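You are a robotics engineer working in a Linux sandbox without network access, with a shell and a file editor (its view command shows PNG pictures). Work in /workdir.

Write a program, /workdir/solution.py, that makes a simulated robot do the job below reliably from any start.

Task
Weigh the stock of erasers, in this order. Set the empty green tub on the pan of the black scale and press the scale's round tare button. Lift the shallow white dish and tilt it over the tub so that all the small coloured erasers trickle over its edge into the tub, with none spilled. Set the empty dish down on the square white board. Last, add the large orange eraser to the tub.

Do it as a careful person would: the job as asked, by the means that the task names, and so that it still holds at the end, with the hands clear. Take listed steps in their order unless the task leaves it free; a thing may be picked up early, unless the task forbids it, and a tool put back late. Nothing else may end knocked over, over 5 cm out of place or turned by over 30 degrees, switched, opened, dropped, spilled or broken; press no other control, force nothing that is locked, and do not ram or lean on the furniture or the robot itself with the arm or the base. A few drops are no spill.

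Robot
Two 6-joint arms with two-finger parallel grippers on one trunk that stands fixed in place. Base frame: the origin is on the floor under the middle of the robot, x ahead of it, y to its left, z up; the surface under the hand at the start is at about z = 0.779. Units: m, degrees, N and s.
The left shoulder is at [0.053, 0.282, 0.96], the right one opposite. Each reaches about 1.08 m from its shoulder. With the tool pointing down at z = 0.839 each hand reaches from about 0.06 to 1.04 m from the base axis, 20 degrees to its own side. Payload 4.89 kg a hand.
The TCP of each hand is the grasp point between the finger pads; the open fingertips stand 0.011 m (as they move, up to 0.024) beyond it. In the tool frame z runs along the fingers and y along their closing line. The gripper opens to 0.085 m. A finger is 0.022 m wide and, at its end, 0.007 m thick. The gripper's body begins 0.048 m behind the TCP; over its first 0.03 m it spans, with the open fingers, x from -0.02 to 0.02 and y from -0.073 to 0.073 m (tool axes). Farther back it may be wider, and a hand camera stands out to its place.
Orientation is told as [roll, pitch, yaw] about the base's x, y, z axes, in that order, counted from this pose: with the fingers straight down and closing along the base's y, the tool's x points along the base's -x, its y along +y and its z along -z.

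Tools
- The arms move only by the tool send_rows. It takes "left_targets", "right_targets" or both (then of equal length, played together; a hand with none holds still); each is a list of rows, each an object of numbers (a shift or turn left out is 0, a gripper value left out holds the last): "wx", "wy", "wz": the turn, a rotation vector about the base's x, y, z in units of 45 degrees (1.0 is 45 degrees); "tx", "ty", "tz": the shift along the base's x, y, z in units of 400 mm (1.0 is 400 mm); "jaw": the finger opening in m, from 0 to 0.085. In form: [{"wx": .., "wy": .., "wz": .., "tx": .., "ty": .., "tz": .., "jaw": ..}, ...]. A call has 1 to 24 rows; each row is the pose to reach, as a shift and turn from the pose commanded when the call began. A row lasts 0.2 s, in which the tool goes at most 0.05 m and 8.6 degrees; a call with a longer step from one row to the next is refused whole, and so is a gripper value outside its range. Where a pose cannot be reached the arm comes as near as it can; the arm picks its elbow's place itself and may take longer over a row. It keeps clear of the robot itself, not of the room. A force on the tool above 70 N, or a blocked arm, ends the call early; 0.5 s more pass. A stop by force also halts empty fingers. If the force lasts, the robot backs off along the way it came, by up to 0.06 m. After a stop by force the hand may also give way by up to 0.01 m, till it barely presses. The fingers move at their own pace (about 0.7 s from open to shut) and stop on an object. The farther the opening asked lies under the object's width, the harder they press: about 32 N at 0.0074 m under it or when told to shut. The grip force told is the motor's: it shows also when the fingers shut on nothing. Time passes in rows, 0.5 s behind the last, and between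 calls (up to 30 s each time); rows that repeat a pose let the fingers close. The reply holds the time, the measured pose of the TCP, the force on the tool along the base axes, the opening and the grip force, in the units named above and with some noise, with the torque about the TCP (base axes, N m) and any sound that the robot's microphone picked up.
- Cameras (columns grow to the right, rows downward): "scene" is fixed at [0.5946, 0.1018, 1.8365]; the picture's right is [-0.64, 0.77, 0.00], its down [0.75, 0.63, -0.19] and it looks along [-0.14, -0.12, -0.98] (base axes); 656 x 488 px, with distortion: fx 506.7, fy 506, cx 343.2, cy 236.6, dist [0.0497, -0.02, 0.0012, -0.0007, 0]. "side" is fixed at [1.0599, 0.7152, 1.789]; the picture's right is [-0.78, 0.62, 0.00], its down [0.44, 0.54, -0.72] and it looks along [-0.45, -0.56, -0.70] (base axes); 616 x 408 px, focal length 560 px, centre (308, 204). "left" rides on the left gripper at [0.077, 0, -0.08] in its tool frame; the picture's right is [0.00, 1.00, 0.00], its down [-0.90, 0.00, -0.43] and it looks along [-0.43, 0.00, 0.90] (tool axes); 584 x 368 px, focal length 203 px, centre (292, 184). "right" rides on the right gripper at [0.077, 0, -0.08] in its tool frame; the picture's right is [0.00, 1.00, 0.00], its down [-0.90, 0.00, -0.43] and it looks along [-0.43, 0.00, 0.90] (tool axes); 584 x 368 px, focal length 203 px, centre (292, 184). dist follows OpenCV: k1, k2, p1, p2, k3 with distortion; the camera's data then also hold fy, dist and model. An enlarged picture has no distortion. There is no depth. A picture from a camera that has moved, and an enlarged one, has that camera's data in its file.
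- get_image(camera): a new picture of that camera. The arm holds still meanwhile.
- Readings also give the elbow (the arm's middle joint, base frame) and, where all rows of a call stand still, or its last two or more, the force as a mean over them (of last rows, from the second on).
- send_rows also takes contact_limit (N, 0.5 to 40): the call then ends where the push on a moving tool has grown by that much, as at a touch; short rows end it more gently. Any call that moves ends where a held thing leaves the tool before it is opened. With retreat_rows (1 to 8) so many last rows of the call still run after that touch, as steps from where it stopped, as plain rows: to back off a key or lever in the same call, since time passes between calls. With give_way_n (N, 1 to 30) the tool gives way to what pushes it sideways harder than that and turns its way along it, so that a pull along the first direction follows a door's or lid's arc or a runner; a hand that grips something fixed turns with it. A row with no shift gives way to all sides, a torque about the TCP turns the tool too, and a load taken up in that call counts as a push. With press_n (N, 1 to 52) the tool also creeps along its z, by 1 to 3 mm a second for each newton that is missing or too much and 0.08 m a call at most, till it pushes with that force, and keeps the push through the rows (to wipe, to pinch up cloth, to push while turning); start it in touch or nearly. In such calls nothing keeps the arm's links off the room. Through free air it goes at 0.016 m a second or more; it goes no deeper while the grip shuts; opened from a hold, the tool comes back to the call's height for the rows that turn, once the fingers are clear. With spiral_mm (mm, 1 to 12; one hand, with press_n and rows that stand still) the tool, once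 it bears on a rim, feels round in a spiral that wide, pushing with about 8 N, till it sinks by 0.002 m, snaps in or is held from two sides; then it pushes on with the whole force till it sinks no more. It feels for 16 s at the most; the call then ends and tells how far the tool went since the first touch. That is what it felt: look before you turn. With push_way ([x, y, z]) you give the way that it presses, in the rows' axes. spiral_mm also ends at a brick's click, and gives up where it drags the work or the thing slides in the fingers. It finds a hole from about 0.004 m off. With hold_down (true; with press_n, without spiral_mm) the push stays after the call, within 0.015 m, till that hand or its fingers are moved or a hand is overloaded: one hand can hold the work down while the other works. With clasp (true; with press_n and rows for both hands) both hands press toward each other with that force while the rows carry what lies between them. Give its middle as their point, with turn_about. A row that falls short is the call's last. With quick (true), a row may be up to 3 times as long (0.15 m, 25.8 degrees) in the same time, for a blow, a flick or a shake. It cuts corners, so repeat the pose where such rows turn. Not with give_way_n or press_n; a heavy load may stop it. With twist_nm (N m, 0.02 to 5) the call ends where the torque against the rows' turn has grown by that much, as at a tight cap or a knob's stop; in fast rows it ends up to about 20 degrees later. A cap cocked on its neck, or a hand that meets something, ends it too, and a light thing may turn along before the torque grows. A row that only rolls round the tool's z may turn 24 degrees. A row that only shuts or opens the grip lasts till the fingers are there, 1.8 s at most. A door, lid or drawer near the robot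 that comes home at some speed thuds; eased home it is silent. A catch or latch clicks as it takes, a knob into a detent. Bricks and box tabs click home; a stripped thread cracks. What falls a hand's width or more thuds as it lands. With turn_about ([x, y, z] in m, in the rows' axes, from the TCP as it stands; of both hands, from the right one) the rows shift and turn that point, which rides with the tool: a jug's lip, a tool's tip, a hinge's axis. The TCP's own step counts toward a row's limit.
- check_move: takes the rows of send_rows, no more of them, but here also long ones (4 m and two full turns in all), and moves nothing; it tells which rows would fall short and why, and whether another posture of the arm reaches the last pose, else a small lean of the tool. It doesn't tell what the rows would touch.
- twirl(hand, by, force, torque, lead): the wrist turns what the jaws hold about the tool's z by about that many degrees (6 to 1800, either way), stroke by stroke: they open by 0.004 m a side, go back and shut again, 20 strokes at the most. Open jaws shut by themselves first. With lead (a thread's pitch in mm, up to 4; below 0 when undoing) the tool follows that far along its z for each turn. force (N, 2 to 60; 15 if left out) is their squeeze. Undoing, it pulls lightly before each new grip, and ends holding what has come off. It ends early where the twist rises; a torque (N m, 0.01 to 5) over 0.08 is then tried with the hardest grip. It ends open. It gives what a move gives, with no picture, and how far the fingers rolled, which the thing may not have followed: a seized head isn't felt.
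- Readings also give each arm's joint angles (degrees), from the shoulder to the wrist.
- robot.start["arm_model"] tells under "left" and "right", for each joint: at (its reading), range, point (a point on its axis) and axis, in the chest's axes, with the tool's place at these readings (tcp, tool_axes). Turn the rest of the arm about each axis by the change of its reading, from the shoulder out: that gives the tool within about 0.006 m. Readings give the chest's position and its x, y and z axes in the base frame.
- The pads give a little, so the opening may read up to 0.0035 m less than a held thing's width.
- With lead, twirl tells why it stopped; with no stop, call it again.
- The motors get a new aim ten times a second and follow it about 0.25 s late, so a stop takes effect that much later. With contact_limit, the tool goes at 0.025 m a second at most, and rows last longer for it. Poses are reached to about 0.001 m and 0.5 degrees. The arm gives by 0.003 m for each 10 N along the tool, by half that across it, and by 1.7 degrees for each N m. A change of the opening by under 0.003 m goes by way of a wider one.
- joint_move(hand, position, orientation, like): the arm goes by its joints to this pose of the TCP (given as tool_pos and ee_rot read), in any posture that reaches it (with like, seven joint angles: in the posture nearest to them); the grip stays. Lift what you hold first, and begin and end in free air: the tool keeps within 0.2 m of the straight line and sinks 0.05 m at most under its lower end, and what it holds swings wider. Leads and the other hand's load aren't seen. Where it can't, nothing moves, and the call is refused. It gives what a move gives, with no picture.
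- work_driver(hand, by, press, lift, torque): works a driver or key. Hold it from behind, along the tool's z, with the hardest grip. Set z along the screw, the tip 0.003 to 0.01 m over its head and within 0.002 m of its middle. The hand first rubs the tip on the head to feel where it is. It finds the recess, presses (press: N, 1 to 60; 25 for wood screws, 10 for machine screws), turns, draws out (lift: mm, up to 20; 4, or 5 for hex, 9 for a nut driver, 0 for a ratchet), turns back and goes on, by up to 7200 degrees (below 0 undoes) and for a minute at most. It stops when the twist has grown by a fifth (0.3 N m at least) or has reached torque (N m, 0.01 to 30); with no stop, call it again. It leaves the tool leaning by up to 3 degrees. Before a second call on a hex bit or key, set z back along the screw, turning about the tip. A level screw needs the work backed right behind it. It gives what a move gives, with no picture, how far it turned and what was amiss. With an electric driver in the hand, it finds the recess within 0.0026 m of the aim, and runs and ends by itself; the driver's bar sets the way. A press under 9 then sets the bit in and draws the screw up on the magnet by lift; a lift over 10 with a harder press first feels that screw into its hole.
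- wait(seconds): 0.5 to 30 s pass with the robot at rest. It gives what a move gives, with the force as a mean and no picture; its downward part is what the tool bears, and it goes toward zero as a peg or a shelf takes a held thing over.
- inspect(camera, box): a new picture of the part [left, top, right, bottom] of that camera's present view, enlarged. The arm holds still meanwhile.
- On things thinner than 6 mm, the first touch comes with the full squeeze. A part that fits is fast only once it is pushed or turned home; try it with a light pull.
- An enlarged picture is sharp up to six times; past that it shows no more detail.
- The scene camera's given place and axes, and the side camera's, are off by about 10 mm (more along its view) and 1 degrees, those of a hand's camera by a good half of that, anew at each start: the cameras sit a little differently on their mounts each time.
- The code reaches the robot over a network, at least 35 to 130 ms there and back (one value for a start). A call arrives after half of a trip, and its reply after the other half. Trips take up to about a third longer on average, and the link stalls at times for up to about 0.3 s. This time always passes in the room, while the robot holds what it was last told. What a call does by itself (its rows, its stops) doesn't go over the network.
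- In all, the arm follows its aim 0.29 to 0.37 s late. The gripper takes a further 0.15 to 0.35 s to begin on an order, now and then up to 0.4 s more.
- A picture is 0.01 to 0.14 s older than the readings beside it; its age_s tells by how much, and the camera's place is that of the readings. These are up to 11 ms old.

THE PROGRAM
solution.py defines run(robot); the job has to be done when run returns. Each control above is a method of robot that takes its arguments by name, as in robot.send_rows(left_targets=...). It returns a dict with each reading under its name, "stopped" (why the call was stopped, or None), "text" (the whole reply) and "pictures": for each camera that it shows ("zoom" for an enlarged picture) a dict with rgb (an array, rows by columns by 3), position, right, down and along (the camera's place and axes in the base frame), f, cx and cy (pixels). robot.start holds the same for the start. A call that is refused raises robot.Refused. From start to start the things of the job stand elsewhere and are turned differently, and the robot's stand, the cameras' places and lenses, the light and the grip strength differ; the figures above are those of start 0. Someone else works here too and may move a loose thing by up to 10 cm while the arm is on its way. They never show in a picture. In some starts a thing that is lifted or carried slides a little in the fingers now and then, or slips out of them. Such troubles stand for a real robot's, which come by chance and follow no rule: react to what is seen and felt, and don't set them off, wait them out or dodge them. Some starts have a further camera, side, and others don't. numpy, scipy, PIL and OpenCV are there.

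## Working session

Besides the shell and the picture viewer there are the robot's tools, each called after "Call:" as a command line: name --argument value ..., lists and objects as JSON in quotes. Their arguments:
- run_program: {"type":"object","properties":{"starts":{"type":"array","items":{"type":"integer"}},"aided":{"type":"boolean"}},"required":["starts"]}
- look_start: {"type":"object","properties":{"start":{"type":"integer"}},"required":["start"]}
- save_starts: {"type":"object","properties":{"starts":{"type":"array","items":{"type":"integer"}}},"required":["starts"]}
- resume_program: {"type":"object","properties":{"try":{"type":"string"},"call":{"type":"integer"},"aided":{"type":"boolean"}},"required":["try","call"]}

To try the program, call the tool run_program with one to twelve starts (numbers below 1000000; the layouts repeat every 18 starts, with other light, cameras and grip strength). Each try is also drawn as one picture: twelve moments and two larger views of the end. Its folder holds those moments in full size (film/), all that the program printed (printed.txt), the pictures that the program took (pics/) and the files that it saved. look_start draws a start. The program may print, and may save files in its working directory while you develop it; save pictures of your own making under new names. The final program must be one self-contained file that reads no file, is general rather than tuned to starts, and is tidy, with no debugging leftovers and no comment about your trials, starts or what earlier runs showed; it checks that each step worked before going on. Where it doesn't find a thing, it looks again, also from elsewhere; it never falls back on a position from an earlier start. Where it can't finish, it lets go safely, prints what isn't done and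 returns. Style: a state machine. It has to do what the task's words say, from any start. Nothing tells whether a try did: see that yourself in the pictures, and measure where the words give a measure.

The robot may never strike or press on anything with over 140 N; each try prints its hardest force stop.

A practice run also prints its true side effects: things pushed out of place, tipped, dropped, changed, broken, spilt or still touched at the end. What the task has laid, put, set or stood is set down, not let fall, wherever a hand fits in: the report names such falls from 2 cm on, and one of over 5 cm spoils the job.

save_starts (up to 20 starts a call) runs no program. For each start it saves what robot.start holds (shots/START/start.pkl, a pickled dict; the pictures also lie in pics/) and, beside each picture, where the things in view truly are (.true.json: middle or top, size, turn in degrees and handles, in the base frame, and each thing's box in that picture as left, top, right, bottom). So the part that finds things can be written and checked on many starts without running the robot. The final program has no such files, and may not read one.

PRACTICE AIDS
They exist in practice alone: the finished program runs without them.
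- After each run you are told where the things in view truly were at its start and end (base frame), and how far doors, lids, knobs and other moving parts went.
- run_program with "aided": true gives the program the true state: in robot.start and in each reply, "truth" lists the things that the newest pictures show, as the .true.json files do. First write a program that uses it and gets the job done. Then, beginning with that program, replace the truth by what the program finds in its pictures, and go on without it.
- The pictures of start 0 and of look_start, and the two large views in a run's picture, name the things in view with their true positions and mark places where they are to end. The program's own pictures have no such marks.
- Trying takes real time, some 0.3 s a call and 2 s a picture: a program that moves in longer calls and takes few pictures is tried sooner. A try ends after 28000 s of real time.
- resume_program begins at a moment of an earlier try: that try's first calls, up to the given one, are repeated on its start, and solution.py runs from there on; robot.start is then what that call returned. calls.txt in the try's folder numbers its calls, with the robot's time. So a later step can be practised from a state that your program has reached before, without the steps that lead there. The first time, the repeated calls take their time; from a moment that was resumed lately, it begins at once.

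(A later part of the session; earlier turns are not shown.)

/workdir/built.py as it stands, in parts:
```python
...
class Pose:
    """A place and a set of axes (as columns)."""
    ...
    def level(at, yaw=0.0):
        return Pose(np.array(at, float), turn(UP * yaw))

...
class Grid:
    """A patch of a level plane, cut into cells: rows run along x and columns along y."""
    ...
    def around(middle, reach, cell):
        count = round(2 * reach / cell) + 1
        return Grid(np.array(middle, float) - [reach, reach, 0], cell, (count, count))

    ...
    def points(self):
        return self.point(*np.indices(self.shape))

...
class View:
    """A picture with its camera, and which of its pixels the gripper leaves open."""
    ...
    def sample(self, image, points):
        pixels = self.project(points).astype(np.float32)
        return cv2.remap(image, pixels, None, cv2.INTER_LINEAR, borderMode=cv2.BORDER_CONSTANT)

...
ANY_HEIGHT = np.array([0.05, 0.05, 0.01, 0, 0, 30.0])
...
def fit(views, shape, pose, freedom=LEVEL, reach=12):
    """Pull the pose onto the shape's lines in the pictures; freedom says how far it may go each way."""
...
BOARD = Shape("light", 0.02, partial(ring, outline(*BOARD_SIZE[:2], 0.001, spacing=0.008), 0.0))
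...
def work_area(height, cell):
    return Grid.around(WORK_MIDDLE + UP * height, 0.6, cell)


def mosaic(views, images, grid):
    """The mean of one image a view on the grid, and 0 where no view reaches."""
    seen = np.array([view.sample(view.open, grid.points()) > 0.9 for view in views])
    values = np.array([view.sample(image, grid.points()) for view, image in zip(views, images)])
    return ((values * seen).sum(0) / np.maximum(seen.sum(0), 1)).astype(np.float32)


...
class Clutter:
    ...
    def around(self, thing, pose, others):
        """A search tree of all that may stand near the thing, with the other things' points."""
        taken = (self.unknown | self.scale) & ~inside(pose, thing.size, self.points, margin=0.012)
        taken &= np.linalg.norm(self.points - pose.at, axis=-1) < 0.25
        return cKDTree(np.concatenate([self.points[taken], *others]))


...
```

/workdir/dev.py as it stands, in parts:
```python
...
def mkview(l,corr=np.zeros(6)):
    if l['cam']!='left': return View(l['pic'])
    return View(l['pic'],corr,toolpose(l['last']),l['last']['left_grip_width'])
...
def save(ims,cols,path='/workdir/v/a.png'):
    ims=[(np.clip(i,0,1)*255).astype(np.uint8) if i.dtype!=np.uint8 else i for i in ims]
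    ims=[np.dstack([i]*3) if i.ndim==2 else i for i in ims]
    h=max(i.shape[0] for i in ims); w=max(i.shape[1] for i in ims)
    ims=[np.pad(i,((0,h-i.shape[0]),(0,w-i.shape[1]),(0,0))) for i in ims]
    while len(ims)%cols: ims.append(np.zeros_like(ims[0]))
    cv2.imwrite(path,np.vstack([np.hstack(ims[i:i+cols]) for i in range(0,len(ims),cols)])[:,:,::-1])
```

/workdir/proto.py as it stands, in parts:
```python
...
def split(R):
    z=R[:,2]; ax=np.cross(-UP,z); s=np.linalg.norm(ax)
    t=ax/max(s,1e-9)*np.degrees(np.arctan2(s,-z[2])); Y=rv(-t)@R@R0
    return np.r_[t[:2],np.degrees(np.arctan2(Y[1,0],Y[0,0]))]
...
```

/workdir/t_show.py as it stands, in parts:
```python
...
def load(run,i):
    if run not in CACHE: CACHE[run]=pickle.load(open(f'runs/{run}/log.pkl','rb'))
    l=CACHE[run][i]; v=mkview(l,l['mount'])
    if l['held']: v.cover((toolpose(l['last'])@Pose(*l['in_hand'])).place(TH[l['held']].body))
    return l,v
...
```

```bash
cd /workdir && cat > t_look.py <<'E'
from dev import *
import json,os
R=[]
for d in sorted(glob.glob('shots/*'),key=lambda x:int(x.split('/')[1])):
    s=int(d.split('/')[1]); st=pickle.load(open(d+'/start.pkl','rb')); v=View(st['pictures']['left'])
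    T={}
    for f in glob.glob(d+'/pics/*.true.json'):
        j=json.load(open(f))
        for t in (j if isinstance(j,list) else j.get('things',j.get('truth'))): T.setdefault(t['name'],t)
    b=np.array(T['square work board']['centre'])
    def col(p,r):
        g=Grid.around(p,r,r/4).points(); c=v.sample(v.rgb,g).reshape(-1,3); return np.median(c,0),c.std(0).mean()
    bc,_=col(b+[0.1,0.08,0.003],0.015); dc,n=col(b+[0.0,0.46,-0.022],0.012)
    g=v.rgb.mean(2); sharp=np.percentile(np.abs(cv2.Laplacian(cv2.GaussianBlur(g,(0,0),0.6),-1)),99.5)
    R.append([s,*bc,1-bc.min()/bc.max(),*dc,1-dc.min()/dc.max(),(v.value>0.99).mean(),sharp,n])
R=np.array(R); np.save('look.npy',R)
names='bR bG bB bSat dR dG dB dSat clip sharp noise'.split()
print(len(R)); print('25:',dict(zip(names,R[R[:,0]==25][0,1:].round(2))))
for k,n in enumerate(names):
    c=R[:,k+1]; o=np.argsort(c)
    if n in('bR','bSat','dSat','dG','clip','sharp','noise'): print(n,np.percentile(c,[0,10,50,90,100]).round(3),'low',R[o[:4],0].astype(int),'high',R[o[-6:],0].astype(int))
o=np.argsort(R[:,4]); pick=list(R[o[-3:],0])+list(R[np.argsort(R[:,9])[-3:],0])+[R[o[0],0],R[np.argmin(R[:,6]),0],R[np.argmin(R[:,10]),0]]
print(pick)
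save([cv2.resize(pickle.load(open('shots/%d/start.pkl'%s,'rb'))['pictures']['left']['rgb'],None,fx=0.7,fy=0.7,interpolation=cv2.INTER_AREA) for s in pick],3)
E
python t_look.py
```

```text
98
25: {'bR': np.float64(1.0), 'bG': np.float64(1.0), 'bB': np.float64(0.94), 'bSat': np.float64(0.06), 'dR': np.float64(1.0), 'dG': np.float64(1.0), 'dB': np.float64(0.94), 'dSat': np.float64(0.06), 'clip': np.float64(0.41), 'sharp': np.float64(0.22), 'noise': np.float64(0.0)}
bR [0.13  0.241 0.906 0.999 1.   ] low [101 246 210 208] high [204 233 218   4 234 242]
bSat [0.052 0.109 0.178 0.273 0.501] low [231  25 209 105] high [101  15 244 208 212 246]
dG [0.738 0.798 0.891 0.984 1.   ] low [222 219  10   3] high [  4  25 240 234 204 102]
dSat [0.058 0.12  0.186 0.264 0.33 ] low [ 25 234 105 118] high [219 250 246 202 245 232]
clip [0.    0.    0.002 0.094 0.407] low [0 3 7 5] high [ 17 102 234 204 240  25]
sharp [0.119 0.158 0.253 0.427 0.514] low [222 202  15   5] high [255 210 217 233 230 241]
noise [0.002 0.003 0.006 0.012 0.098] low [  4 257 117 235] high [108 212 200 208 250 113]
[np.float64(208.0), np.float64(212.0), np.float64(246.0), np.float64(204.0), np.float64(240.0), np.float64(25.0), np.float64(231.0), np.float64(222.0), np.float64(222.0)]
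```

View /workdir/v/a.png

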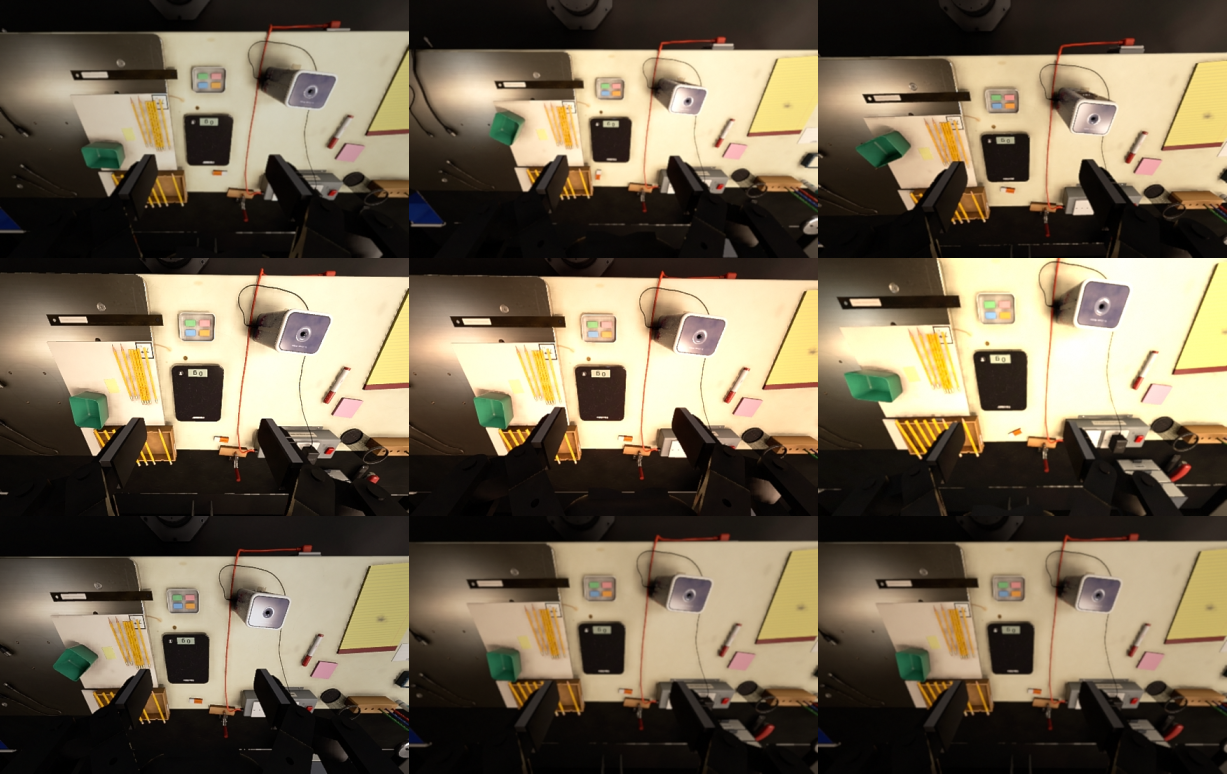

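```bash
cd /workdir && cat > t_wb.py <<'E'
from dev import *
def tone(pics):
    px=np.concatenate([np.asarray(p['rgb'],np.float32)[::3,::3].reshape(-1,3)/255 for p in pics])
    v=px.max(1); k=(v>0.5*np.percentile(v,95))&(v<0.98)&(px.min(1)>0.55*v)
    return np.median(px[k]/px[k,1:2],0),k.mean()
for r in sorted(glob.glob('runs/00[789]*')):
    L=pickle.load(open(r+'/log.pkl','rb')); print(r[5:],*tone([l['pic'] for l in L[:7]]), 'clip %.2f'%np.mean([(l['pic']['rgb'].max(2)>252).mean() for l in L[:7]]))
L=pickle.load(open('runs/009_start25/log.pkl','rb')); mount=L[8]['mount']; views=[mkview(l,mount) for l in L[:7]]
grid = work_area(0.76 + 0.02, 0.004)
pale = mosaic(views, [view.pale() for view in views], grid)
tint = mosaic(views, [view.channels["pink"] * view.pale() for view in views], grid) / np.maximum(pale, 0.01)
dark = mosaic(views, [np.float32(view.value < 0.4 * np.percentile(view.value, 95)) for view in views], grid)
white = pale * np.clip((tint - np.percentile(tint[pale > 0.9], [15, 90]).mean()) / 0.02, -1, 1) - dark
rgb=np.dstack([mosaic(views,[v.rgb[...,k].copy() for v in views],grid) for k in range(3)])
m=fit(views,BOARD,Pose.level([0.661,-0.151,0.785],1),ANY_HEIGHT,5); print(m)
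save([cv2.resize(x[60:240,30:230],None,fx=2.2,fy=2.2) for x in (rgb,pale,white/2+0.5)],3)
E
python t_wb.py
```

```text
007_start14 [1.0576 1.     0.8318] 0.34434021263289555 clip 0.00
008_start14 [1.0577 1.     0.8317] 0.3439173292831829 clip 0.00
008_start15 [1.0773 1.     0.83  ] 0.36906399833229103 clip 0.00
008_start16 [1.066  1.     0.8408] 0.34984365228267666 clip 0.00
008_start3 [1.0777 1.     0.8591] 0.33760981565859616 clip 0.00
008_start4 [1.0955 1.     0.8509] 0.24353911670984843 clip 0.10
008_start5 [1.0765 1.     0.8286] 0.33994460823729117 clip 0.00
009_start16 [1.066  1.     0.8408] 0.3490336222043539 clip 0.00
009_start19 [1.1127 1.     0.8175] 0.22241281753476874 clip 0.11
009_start20 [1.1386 1.     0.7864] 0.30103338396021323 clip 0.02
009_start24 [1.1086 1.     0.7946] 0.23237737871884212 clip 0.08
009_start25 [1.1525 1.     0.7876] 0.08608356413234462 clip 0.32
009_start26 [1.0216 1.     0.8498] 0.33949194436999314 clip 0.01
009_start27 [1.1087 1.     0.8104] 0.31402960183447987 clip 0.01
009_start28 [1.1034 1.     0.81  ] 0.33527502307990115 clip 0.00
Match(pose=Pose(at=array([ 0.6618, -0.1491,  0.7864]), axes=array([[ 0.9999, -0.0133,  0.    ],
       [ 0.0133,  0.9999,  0.    ],
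       [ 0.    ,  0.    ,  1.    ]])), seen=np.float64(0.6367595818815331), agree=np.float64(0.9316005471956225))
```

View /workdir/v/a.png

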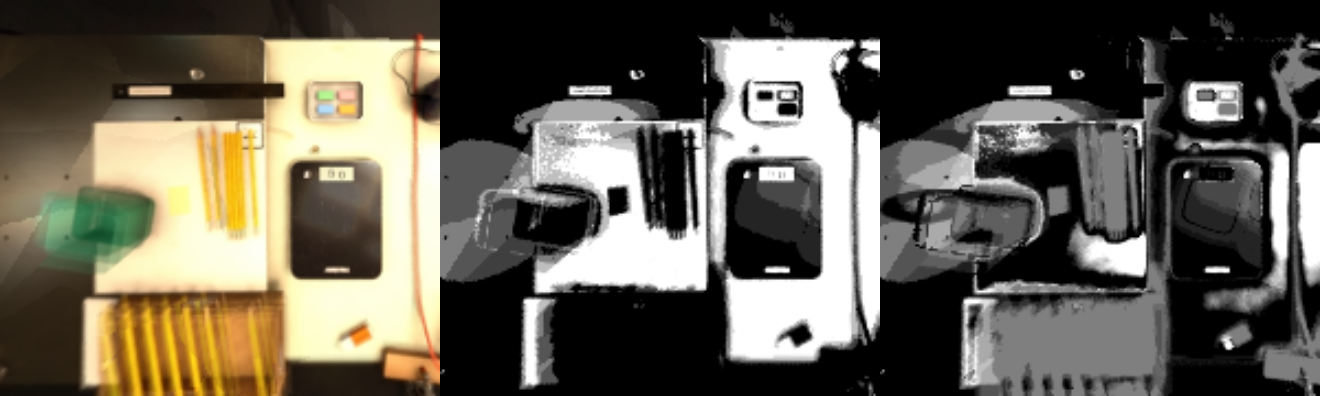

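```bash
cd /workdir && ls && wc -l src/*.py && cat src/a_head.py src/b_view.py
```

```text
build.sh
built.py
cal004.pkl
dev.py
dev_tail.py
e1.py
ed.py
kin.py
lg.sh
look.npy
mont.py
pics
proto.py
runs
shots
solution.py
src
src_v1
start0
t_cal.py
t_cam.py
t_clut.py
t_clut2.py
t_col.py
t_dim.py
t_feat.py
t_find.py
t_geo.py
t_held.py
t_in.py
t_look.py
t_mos.py
t_show.py
t_wb.py
t_x.py
tab.py
v
  146 src/a_head.py
  137 src/b_view.py
  106 src/c_fit.py
  158 src/d_things.py
  112 src/e_plan.py
   79 src/f_arm.py
  209 src/g_work.py
  286 src/h_job.py
 1233 total
"""Weigh the stock of erasers: tub on the scale, tare, pour the dish, put it away, add the large eraser.

The left arm does the work and sees with its hand camera; the right arm stays out of the way.
Lengths are in metres and angles in degrees, in the base frame unless a name says otherwise.
"""
from collections import Counter
from dataclasses import dataclass
from enum import Enum, auto
from functools import partial
from itertools import chain, product
from typing import Callable

import cv2
import numpy as np
from scipy import ndimage
from scipy.optimize import least_squares
from scipy.spatial import cKDTree
from scipy.spatial.transform import Rotation

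UP = np.array([0.0, 0.0, 1.0])
FINGERS_DOWN = np.diag([-1.0, 1.0, -1.0])


# ---------------------------------------------------------------- geometry

def turn(vector):
    """The rotation matrix of a rotation vector."""
    return Rotation.from_rotvec(vector, degrees=True).as_matrix()


def turn_between(start, end):
    return Rotation.from_matrix(end @ start.T).as_rotvec(degrees=True)


def heading(angle):
    return np.array([np.cos(np.radians(angle)), np.sin(np.radians(angle)), 0.0])


def bearing(vector):
    return np.degrees(np.arctan2(vector[1], vector[0]))


def wrap(angle, period=360):
    return (angle + period / 2) % period - period / 2


@dataclass(frozen=True)
class Pose:
    """A place and a set of axes (as columns)."""
    at: np.ndarray
    axes: np.ndarray

    @staticmethod
    def level(at, yaw=0.0):
        return Pose(np.array(at, float), turn(UP * yaw))

    @staticmethod
    def tool(at, yaw=0.0, lean=0.0):
        """Fingers down, turned by yaw; a positive lean swings them toward the camera's side."""
        return Pose(np.array(at, float), turn(UP * yaw) @ turn([0, lean, 0]) @ FINGERS_DOWN)

    def __matmul__(self, other):
        return Pose(self.at + self.axes @ other.at, self.axes @ other.axes)

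    def __add__(self, shift):
        return Pose(self.at + shift, self.axes)

    def inverse(self):
        return Pose(-self.axes.T @ self.at, self.axes.T)

    def place(self, points):
        return np.asarray(points) @ self.axes.T + self.at

    def nudged(self, step):
        """Shifted by step[:3] and turned by step[3:], both in its own axes."""
        return self @ Pose(np.array(step[:3], float), turn(step[3:]))

    def at_height(self, height):
        return Pose(np.array([*self.at[:2], height]), self.axes)

    def facing(self, yaw):
        """Level, and turned end for end if that brings its x nearer to this heading."""
        return Pose.level(self.at, yaw + wrap(self.yaw - yaw, 180))

    @property
    def height(self):
        return self.at[2]

    @property
    def yaw(self):
        return bearing(self.axes[:, 0])

    @property
    def tilt(self):
        return np.degrees(np.arccos(np.clip(self.axes[2, 2], -1, 1)))


def close_to(pose, other, shift, angle):
    return np.linalg.norm(pose.at - other.at) < shift and np.linalg.norm(turn_between(pose.axes, other.axes)) < angle


def outline(length, width, radius, middle=(0, 0, 0), spacing=0.004):
    """Points and outward normals along a rounded rectangle whose length lies along x."""
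    points, normals = [], []
    for quarter in range(4):
        out, on = heading(90 * quarter), heading(90 * quarter + 90)
        reach, half = (length / 2, width / 2) if quarter % 2 == 0 else (width / 2, length / 2)
        for along in np.linspace(radius - half, half - radius, max(2, round(2 * half / spacing))):
            points.append(out * reach + on * along)
            normals.append(out)
        for angle in (22.5, 45, 67.5):
            normals.append(heading(90 * quarter + angle))
            points.append(out * (reach - radius) + on * (half - radius) + normals[-1] * radius)
    return np.array(points) + middle, np.array(normals)


def block(low, high):
    return np.array(list(product(*zip(low, high))), float)


def fingertip(opening):
    """How far the fingertips stand beyond the TCP: they swing on an arc as they shut."""
    link = 0.057
    return 0.024 - link + np.sqrt(link ** 2 - (opening / 2 - 0.005) ** 2)


def gripper_parts(opening):
    """The corners of convex pieces that together cover the gripper, in the tool frame."""
    tip, gap = fingertip(opening), opening / 2
    pad = block((-0.011, gap, tip - 0.038), (0.011, gap + 0.008, tip))
    joint = np.r_[block((-0.014, gap, tip - 0.038), (0.014, gap + 0.012, tip - 0.033)),
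                  block((-0.02, gap, tip - 0.058), (0.02, gap + 0.031, tip - 0.046))]
    link = np.r_[joint[8:], block((-0.02, 0.005, -0.095), (0.02, 0.07, -0.08))]
    finger = [pad, joint, link]
    palm = block((-0.034, -0.04, -0.14), (0.034, 0.04, -0.062))
    return finger + [part * [1, -1, 1] for part in finger] + [palm]


def hand_points(opening):
    """Points all over the gripper and its camera, in the tool frame."""
    camera = block((0.034, -0.018, -0.11), (0.1, 0.018, -0.072))
    plug = block((-0.055, -0.018, -0.15), (-0.034, 0.018, -0.11))
    shares = np.linspace(0, 0.5, 5)[:, None, None, None]
    points = [(part[:, None] * shares + part * (1 - shares)).reshape(-1, 3)
              for part in gripper_parts(opening) + [camera, plug]]
    return np.unique(np.round(np.concatenate(points) / 0.003), axis=0) * 0.003


# ---------------------------------------------------------------- pictures

@dataclass(frozen=True)
class Grid:
    """A patch of a level plane, cut into cells: rows run along x and columns along y."""
    corner: np.ndarray
    cell: float
    shape: tuple

    @staticmethod
    def around(middle, reach, cell):
        count = round(2 * reach / cell) + 1
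        return Grid(np.array(middle, float) - [reach, reach, 0], cell, (count, count))

    def point(self, rows, columns):
        return self.corner + np.stack([rows, columns, np.zeros_like(rows)], -1) * self.cell

    def points(self):
        return self.point(*np.indices(self.shape))

    def read(self, values, points, outside):
        index = np.moveaxis((points - self.corner)[..., :2] / self.cell, -1, 0)
        return ndimage.map_coordinates(values, index, order=1, cval=outside)


class View:
    """A picture with its camera, and which of its pixels the gripper leaves open."""

    def __init__(self, picture, correction=np.zeros(6), tool=None, opening=0.0):
        self.rgb = np.asarray(picture["rgb"], np.float32)[..., :3] / 255
        red, green, blue = cv2.split(self.rgb)
        self.hue, self.saturation, self.value = cv2.split(cv2.cvtColor(self.rgb, cv2.COLOR_RGB2HSV))
        self.channels = {"light": np.log(blue + 0.05),
                         "white": np.log((blue + 0.05) / (green + 0.05)),
                         "pink": np.log((red + 0.05) * (blue + 0.05) / (green + 0.05) ** 2),
                         "orange": red - green,
                         "green": np.minimum(np.minimum(green - red, 2 * (green - blue)), 0.1)}
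        axes = np.column_stack([picture["right"], picture["down"], picture["along"]])
        self.nominal = Pose(np.array(picture["position"], float), Rotation.from_matrix(axes).as_matrix())
        self.camera = self.nominal.nudged(correction)
        self.focus = np.array([picture["f"], picture.get("fy", picture["f"])], float)
        self.centre = np.array([picture["cx"], picture["cy"]], float) - 0.5
        self.lens = np.array(picture.get("dist", np.zeros(5)), float)
        self.open = np.zeros(self.rgb.shape[:2], np.float32)
        self.open[2:-2, 2:-2] = 1
        if tool is not None:
            for part in gripper_parts(opening):
                self.cover(tool.place(part))

    def project(self, points):
        local = (np.asarray(points) - self.camera.at) @ self.camera.axes
        flat = np.clip(local[..., :2] / np.maximum(local[..., 2:], 1e-4), -8, 8)
        if self.lens.any():
            k1, k2, p1, p2, k3 = self.lens
            square = np.minimum((flat ** 2).sum(-1, keepdims=True), 1.0)
            skew = np.array([p2, p1])
            flat = (flat * (1 + square * (k1 + square * (k2 + square * k3)) + 2 * (flat @ skew)[..., None])
                    + square * skew)
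        return flat * self.focus + self.centre

    def sample(self, image, points):
        pixels = self.project(points).astype(np.float32)
        return cv2.remap(image, pixels, None, cv2.INTER_LINEAR, borderMode=cv2.BORDER_CONSTANT)

    def tinted(self, hue, spread, saturation, value):
        """The pixels of about this hue that are at least so saturated and so light."""
        return (np.abs(wrap(self.hue - hue)) < spread) & (self.saturation > saturation) & (self.value > value)

    def pale(self):
        """1 where an open pixel is as light and colourless as the desk, the board or the dish, else 0."""
        return self.open * ((self.saturation < 0.34) & (self.value > 0.4 * np.percentile(self.value, 95)))

    def colourless(self):
        """1 where an open pixel is black, grey or white, else 0."""
        return self.open * ((self.saturation - 0.3) * self.value < 0.03)

    def shadow(self, points, margin=0):
        """The pixels within the convex outline of these points."""
        mask = np.zeros(self.open.shape, np.uint8)
        hull = cv2.convexHull(np.round(self.project(points)).astype(np.int32))
        cv2.fillConvexPoly(mask, hull, 1)
        if margin:
            cv2.polylines(mask, [hull], True, 1, 2 * margin + 1)
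        return mask > 0

    def cover(self, points):
        self.open[self.shadow(points, margin=5)] = 0


def mount_correction(views, middle):
    """The hand camera's true seat on the gripper, from marks seen in several hand poses.

    Returns the step from the given camera pose to the true one, and how many marks agree with it.
    """
    grid = Grid.around(middle, 0.33, 0.0012)
    plane = grid.points()
    maps, seen = [], []
    for view in views:
        light = np.log(view.sample(view.rgb.mean(2), plane) + 0.03)
        detail = cv2.GaussianBlur(light, (0, 0), 1.0) - cv2.GaussianBlur(light, (0, 0), 8)
        maps.append(np.clip(128 + 130 * detail, 0, 255).astype(np.uint8))
        seen.append(ndimage.minimum_filter(view.sample(view.open, plane), 21))
    marks = cv2.goodFeaturesToTrack(maps[0], 400, 0.02, 7, mask=(seen[0] > 0.5).astype(np.uint8), blockSize=7)
    if marks is None:
        return np.zeros(6), 0
    sights, good = [], []
    for view, picture, visible in zip(views, maps, seen):
        there, ok, _ = cv2.calcOpticalFlowPyrLK(maps[0], picture, marks, None, winSize=(15, 15), maxLevel=3)
        back, _, _ = cv2.calcOpticalFlowPyrLK(picture, maps[0], there, None, winSize=(15, 15), maxLevel=3)
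        points = grid.point(there[:, 0, 1], there[:, 0, 0])
        good.append((ok[:, 0] > 0) & (np.abs(back - marks).max((1, 2)) < 0.5) & (grid.read(visible, points, 0) > 0.5))
        sight = (points - view.camera.at) @ view.camera.axes
        sights.append(sight / np.linalg.norm(sight, axis=1, keepdims=True))
    keep = np.sum(good, 0) >= 3
    sights, good = np.array(sights)[:, keep], np.array(good)[:, keep]
    if keep.sum() < 12:
        return np.zeros(6), 0

    def misses(step, weights):
        cameras = [view.nominal.nudged(step) for view in views]
        rays = np.array([sight @ camera.axes.T for sight, camera in zip(sights, cameras)])
        eyes = np.array([camera.at for camera in cameras])[:, None]
        across = (np.eye(3) - rays[..., None] * rays[..., None, :]) * weights[..., None, None]
        spots = np.linalg.solve(across.sum(0) + 1e-9 * np.eye(3), (across @ eyes[..., None]).sum(0))[..., 0]
        return np.cross(rays, spots - eyes) / np.linalg.norm(spots - eyes, axis=-1, keepdims=True)

    spread = np.array([0.005] * 3 + [0.6] * 3)
    step, weights = np.zeros(6), good.astype(float)
    for tolerance in (0.02, 0.008, 0.004, 0.002, 0.002):
        def residuals(step):
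            return np.r_[(misses(step, weights) * np.sqrt(weights)[..., None]).ravel() / 0.002, step / spread]
        step = least_squares(residuals, step, x_scale=spread).x
        miss = np.linalg.norm(misses(step, weights), axis=-1)
        weights = good / (1 + (miss / tolerance) ** 2) ** 2
    return step, int((np.sum(good & (miss < 0.004), 0) >= 3).sum())
```

```bash
cd /workdir && cat src/c_fit.py src/d_things.py
```

```text
# ---------------------------------------------------------------- fitting shapes to pictures

LEVEL = np.array([0.05, 0.05, 0, 0, 0, 30.0])
ANY_HEIGHT = np.array([0.05, 0.05, 0.01, 0, 0, 30.0])
SLIGHTLY = np.array([0.001, 0.001, 0.001, 0, 0, 1.0])


@dataclass(frozen=True)
class Shape:
    """How a thing shows in one channel: lines(eye) gives points and directions, the brighter side on their left."""
    channel: str
    contrast: float
    lines: Callable
    ridge: bool = False


@dataclass(frozen=True)
class Match:
    pose: Pose
    seen: float      # the share of the shape's lines that is in view
    agree: float     # the share of those that the picture bears out


def ring(edge, drop, eye):
    """The lines round a light slab: along its top, or drop lower where the eye sees that side."""
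    points, normals = edge
    side_shows = (normals * (eye - points)).sum(1) > 0
    return points - np.outer(side_shows * drop, UP), np.cross(UP, normals)


def silhouette(corners, eye):
    """The outline of a convex body as seen from the eye."""
    sights = (corners - eye) @ Rotation.align_vectors([corners.mean(0) - eye], [UP])[0].as_matrix()
    flat = sights[:, :2] / np.maximum(sights[:, 2:], 1e-4)
    loop = corners[cv2.convexHull(flat.astype(np.float32), clockwise=True, returnPoints=False)[:, 0]]
    sides = np.roll(loop, -1, 0) - loop
    ends = np.cumsum(np.linalg.norm(sides, axis=1))
    stations = (np.arange(100) + 0.5) / 100 * ends[-1]
    side = np.searchsorted(ends, stations)
    along = sides[side] / np.linalg.norm(sides[side], axis=1, keepdims=True)
    return loop[side] + sides[side] - along * (ends[side] - stations)[:, None], along


def trace(view, shape, pose, reach):
    """Search up to reach pixels across each line of the shape for the edge in the picture."""
    eye = pose.inverse().place(view.camera.at)
    points, along = shape.lines(eye)
    across = np.cross(along, points - eye)
    across /= np.linalg.norm(across, axis=1, keepdims=True)
    pixel = np.linalg.norm(points - eye, axis=1) / view.focus[0]
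    offsets = np.linspace(-1, 1, 65) * (reach + 4)
    probes = pose.place(points[:, None] + (across * pixel[:, None])[:, None] * offsets[:, None])
    blur = max(1.0, reach / 10) / (offsets[1] - offsets[0])
    order = 2 if shape.ridge else 1
    profile = view.sample(view.channels[shape.channel], probes)
    response = ndimage.gaussian_filter1d(profile, blur, 1, order, mode="nearest") * (-blur ** 2 if shape.ridge else blur)
    free = ndimage.minimum_filter1d(view.sample(view.open, probes), int(4 * blur) | 1, 1) > 0.9
    best = np.argmax(response * free * np.exp(-0.5 * (offsets / reach) ** 2), 1)
    found = (response * free)[np.arange(len(points)), best] > shape.contrast
    return np.column_stack([points, across, pixel, offsets[best], found, free[:, 32]])


def fit(views, shape, pose, freedom=LEVEL, reach=12):
    """Pull the pose onto the shape's lines in the pictures; freedom says how far it may go each way."""
    for span in np.geomspace(reach, 2, 7).tolist() + [2, 2]:
        rows = np.concatenate([trace(view, shape, pose, span) for view in views])
        points, across, (pixel, offset, found, free) = rows[:, :3], rows[:, 3:6], rows[:, 6:].T
        effect = np.c_[across, np.radians(np.cross(points, across))] * freedom / pixel[:, None]
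        step = np.zeros(6)
        for tolerance in (span, span / 2, span / 3):
            weights = found * free / (1 + ((effect @ step - offset) / tolerance) ** 2) ** 2
            step = np.linalg.solve(effect.T * weights @ effect + np.eye(6) * span ** 2, effect.T * weights @ offset)
        pose = pose.nudged(step * freedom)
    close = np.abs(effect @ step - offset) < np.maximum(1.5, 0.0015 / pixel)
    return Match(pose, free.mean(), (found * free * close).sum() / max(free.sum(), 1))


def best_fit(views, shape, guesses, freedom=LEVEL, reach=12, seen=0.5, agree=0.7):
    """The pose that the pictures bear out best among the guesses, or None if they bear out none."""
    matches = [fit(views, shape, guess, freedom, reach) for guess in guesses]
    matches = [match for match in matches if match.seen >= seen and match.agree >= agree]
    return max(matches, key=lambda match: match.agree).pose if matches else None


def sweep(grid, values, points, weights, turns, count=4):
    """The level poses at which the weighted points gather the most from a map, best first."""
    reach = int(np.linalg.norm(points[:, :2], axis=1).max() / grid.cell) + 1
    scores = []
    for yaw in turns:
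        kernel = np.zeros((2 * reach + 1,) * 2, np.float32)
        cells = np.round(points @ turn(UP * yaw).T / grid.cell).astype(int) + reach
        np.add.at(kernel, (cells[:, 0], cells[:, 1]), weights)
        scores.append(cv2.filter2D(values, -1, kernel, borderType=cv2.BORDER_CONSTANT))
    scores = np.array(scores)
    peaks = np.argwhere(scores == ndimage.maximum_filter(scores, 7, mode=("wrap", "nearest", "nearest")))
    peaks = peaks[np.argsort(-scores[tuple(peaks.T)])[:count]]
    return [Pose.level(grid.point(row, column), turns[index]) for index, row, column in peaks]


def blobs(grid, mask, smallest, largest):
    """The middles of the mask's patches whose area lies between the two sizes, largest first."""
    _, _, stats, middles = cv2.connectedComponentsWithStats(mask.astype(np.uint8))
    areas = stats[1:, cv2.CC_STAT_AREA] * grid.cell ** 2
    return [grid.point(*middles[1 + index, ::-1]) for index in np.argsort(-areas) if smallest <= areas[index] <= largest]


# ---------------------------------------------------------------- the things of the job
# Each thing's frame has x along its length and its origin in the middle of its top.

TUB_SIZE = np.array([0.115, 0.085, 0.055])
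TUB_RIM = outline(0.115, 0.085, 0.012)[0]
TUB_BODY = np.r_[TUB_RIM, outline(0.099, 0.069, 0.009, -UP * 0.055)[0]]
TUB = Shape("green", 0.006, partial(silhouette, TUB_BODY))

DISH_SIZE = np.array([0.1, 0.075, 0.02])
DISH_BODY = np.r_[outline(0.1, 0.075, 0.012)[0], outline(0.1, 0.075, 0.012, -UP * 0.02)[0]]
DISH_RIM = outline(0.098, 0.073, 0.011)
DISH = Shape("light", 0.012, partial(ring, DISH_RIM, 0.0), ridge=True)

ERASER_SIZE = np.array([0.062, 0.022, 0.012])
ERASER_BODY = block((-0.031, -0.011, -0.012), (0.031, 0.011, 0))
SLEEVE_MIDDLE = np.array([-0.0105, 0, 0])
SLEEVE_EDGE = outline(0.0385, 0.0226, 0.0005, SLEEVE_MIDDLE, spacing=0.002)
SLEEVE_COLOUR = (24, 8, 0.5, 0.3)
SLEEVE = Shape("orange", 0.025, partial(ring, SLEEVE_EDGE, 0.011 * (np.abs(SLEEVE_EDGE[1][:, 1]) > 0.99)))

ANY_ORANGE = (28, 14, 0.5, 0.2)
SMALL_ERASER_COLOURS = {"pink": (2, 18, 0.2, 0.25), "orange": (33, 9, 0.5, 0.3),
                        "green": (110, 20, 0.28, 0.25), "blue": (205, 25, 0.15, 0.25)}

SCALE_SIZE = np.array([0.22, 0.168, 0.018])
PAN_MIDDLE = np.array([0.018, 0, 0])
DISPLAY_MIDDLE = np.array([-0.086, 0, 0])
BUTTON_TOP = np.array([-0.086, -0.055, 0.003])
BUTTON_PRESSED = 0.0008     # the height of a fingertip that holds the button down
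SCALE_EDGE = outline(0.22, 0.168, 0.02, spacing=0.008)
DISPLAY_EDGE = outline(0.026, 0.062, 0.0005, DISPLAY_MIDDLE, spacing=0.002)


def scale_lines(eye):
    body, display = ring(SCALE_EDGE, 0.014, eye), ring(DISPLAY_EDGE, 0.0, eye)
    return np.r_[body[0], display[0]], np.r_[-body[1], display[1]]


SCALE = Shape("light", 0.04, scale_lines)
DISPLAY = Shape("light", 0.04, partial(ring, DISPLAY_EDGE, 0.0))

BOARD_SIZE = np.array([0.305, 0.305, 0.006])
BOARD = Shape("light", 0.02, partial(ring, outline(*BOARD_SIZE[:2], 0.001, spacing=0.008), 0.0))

WORK_MIDDLE = np.array([0.65, 0.0, 0.0])


def work_area(height, cell):
    return Grid.around(WORK_MIDDLE + UP * height, 0.6, cell)


def mosaic(views, images, grid):
    """The mean of one image a view on the grid, and 0 where no view reaches."""
    seen = np.array([view.sample(view.open, grid.points()) > 0.9 for view in views])
    values = np.array([view.sample(image, grid.points()) for view, image in zip(views, images)])
    return ((values * seen).sum(0) / np.maximum(seen.sum(0), 1)).astype(np.float32)


def find_scale(views, height):
    """A black slab with a pale desk round it and a light display at one end."""
    grid = work_area(height, 0.004)
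    border, body = outline(0.24, 0.188, 0.03)[0], outline(0.2, 0.148, 0.01)[0]
    display = outline(0.012, 0.046, 0.001, DISPLAY_MIDDLE)[0]
    weights = np.r_[np.ones(len(border)), -np.ones(len(body)), np.ones(len(display))]
    pale = mosaic(views, [2 * view.pale() - 1 for view in views], grid)
    guesses = sweep(grid, pale, np.r_[border, body, display], weights, range(0, 360, 5))
    scale = best_fit(views, SCALE, guesses, ANY_HEIGHT, reach=6, seen=0.4)
    return scale and fit(views, DISPLAY, scale, np.array([0.01, 0.01, 0.01, 0, 0, 0]), reach=3).pose


def display_text_width(view, scale):
    """How wide the text on the scale's display is, or None where it can't be made out."""
    along, across = np.meshgrid(np.arange(-0.027, 0.0271, 0.0005), np.arange(-0.007, 0.0071, 0.0005))
    points = scale.place(DISPLAY_MIDDLE + np.stack([across, along, np.zeros_like(along)], -1))
    light = view.sample(view.channels["light"], points)
    ink = (ndimage.grey_closing(light, (1, 21)) - light).max(0)
    if view.sample(view.open, points).min() < 0.9 or ink.max() < 0.1:
        return None
    return np.ptp(along[0, ink > 0.3 * ink.max()])


def find_board(views, desk):
    """A pale square that is less yellow-green than the desk."""
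    grid = work_area(desk + 0.02, 0.004)
    pale = mosaic(views, [view.pale() for view in views], grid)
    tint = mosaic(views, [view.channels["pink"] * view.pale() for view in views], grid) / np.maximum(pale, 0.01)
    dark = mosaic(views, [np.float32(view.value < 0.4 * np.percentile(view.value, 95)) for view in views], grid)
    white = pale * np.clip((tint - np.percentile(tint[pale > 0.9], [15, 90]).mean()) / 0.02, -1, 1) - dark
    border = outline(*BOARD_SIZE[:2] + 0.016, 0.001)[0]
    body = np.concatenate([outline(side, side, 0.001)[0] for side in (0.289, 0.2, 0.1)])
    weights = np.r_[-np.ones(len(border)), np.ones(len(body))]
    guesses = sweep(grid, np.float32(white), np.r_[border, body], weights, range(0, 90, 2), count=1)
    return best_fit(views, BOARD, guesses, ANY_HEIGHT, reach=5, seen=0.3, agree=0.5)


def find_tub(view, floor):
    grid = work_area(floor + TUB_SIZE[2] / 2, 0.003)
    green = view.sample(view.channels["green"] * view.open, grid.points()) > 0.03
    guesses = [Pose.level(middle + UP * TUB_SIZE[2] / 2, yaw)
               for middle in blobs(grid, green, 0.003, 0.08)[:2] for yaw in (0, 45, 90, 135)]
    return best_fit([view], TUB, guesses, ANY_HEIGHT, reach=40, seen=0.6, agree=0.8)


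def find_small_erasers(view, floor):
    """The colour and place of each patch of a small eraser's colour and size."""
    grid = work_area(floor + 0.008, 0.0015)
    return [(name, middle) for name, colour in SMALL_ERASER_COLOURS.items()
            for middle in blobs(grid, view.sample(view.open * view.tinted(*colour), grid.points()) > 0.5, 0.00015, 0.0011)]


def find_dish(view, floor, near):
    """A light rim, within a hand's breadth of the given place."""
    grid = Grid.around([*near[:2], floor + DISH_SIZE[2]], 0.16, 0.0015)
    pale, light = view.sample(view.pale(), grid.points()), view.sample(view.channels["light"], grid.points())
    ridges = np.clip(cv2.GaussianBlur(light, (0, 0), 1) - cv2.GaussianBlur(light, (0, 0), 3), 0, 0.03) * pale
    rim, wall = DISH_RIM[0], outline(0.088, 0.063, 0.006)[0]
    weights = np.r_[np.ones(len(rim)), np.full(len(wall), -0.5)]
    guesses = sweep(grid, ridges, np.r_[rim, wall], weights, range(0, 180, 4))
    guesses = [guess for guess in guesses if grid.read(pale, guess.place(rim), 0).mean() > 0.6]
    return best_fit([view], DISH, guesses, ANY_HEIGHT, reach=4, seen=0.6, agree=0.85)


def find_full_dish(view, floor):
    spots = np.array([middle for name, middle in find_small_erasers(view, floor) if name != "orange"]).reshape(-1, 3)
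    company = (np.linalg.norm(spots[:, None] - spots, axis=2) < DISH_SIZE[0]).sum(1)
    dish = find_dish(view, floor, spots[np.argmax(company)]) if len(spots) else None
    return dish if dish is not None and inside(dish, DISH_SIZE, spots).any() else None


def find_eraser(view, floor):
    """An orange sleeve with a white end sticking out of it."""
    grid = work_area(floor + ERASER_SIZE[2] / 2, 0.0015)
    orange = view.sample(view.open * view.tinted(*SLEEVE_COLOUR), grid.points()) > 0.5
    bare = outline(0.012, 0.01, 0.001, (0.02, 0, 0))[0][None]
    for middle in blobs(grid, orange, 0.0004, 0.002):
        guesses = [Pose.level(middle + UP * ERASER_SIZE[2] / 2, yaw).nudged([*-SLEEVE_MIDDLE, 0, 0, 0]) for yaw in (0, 60, 120)]
        pose = best_fit([view], SLEEVE, guesses, LEVEL, reach=10, seen=0.8, agree=0.85)
        if pose is not None:
            ends = [pose, pose.nudged([*2 * SLEEVE_MIDDLE, 0, 0, 180])]
            white = [view.sample((view.channels["white"] + 1) * view.pale(), end.place(bare)).mean() for end in ends]
            if max(white) > 0.6 and abs(white[0] - white[1]) > 0.02:
                return ends[int(np.argmax(white))]
    return None


def colour_area(view, tub, colour):
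    """How much of the tub's floor looks this colour."""
    grid = Grid.around(tub.at - UP * (TUB_SIZE[2] - 0.012), 0.07, 0.001)
    tinted = view.tinted(*colour) & view.shadow(tub.place(TUB_RIM))
    patches = ndimage.binary_opening(view.sample(view.open * tinted, grid.points()) > 0.5, np.ones((6, 6)))
    return patches.sum() * grid.cell ** 2


def inside(pose, size, points, margin=0.0):
    """Which points lie over or under the thing's outline, widened by the margin."""
    return (np.abs(pose.inverse().place(points)[..., :2]) < size[:2] / 2 + margin).all(-1)
```

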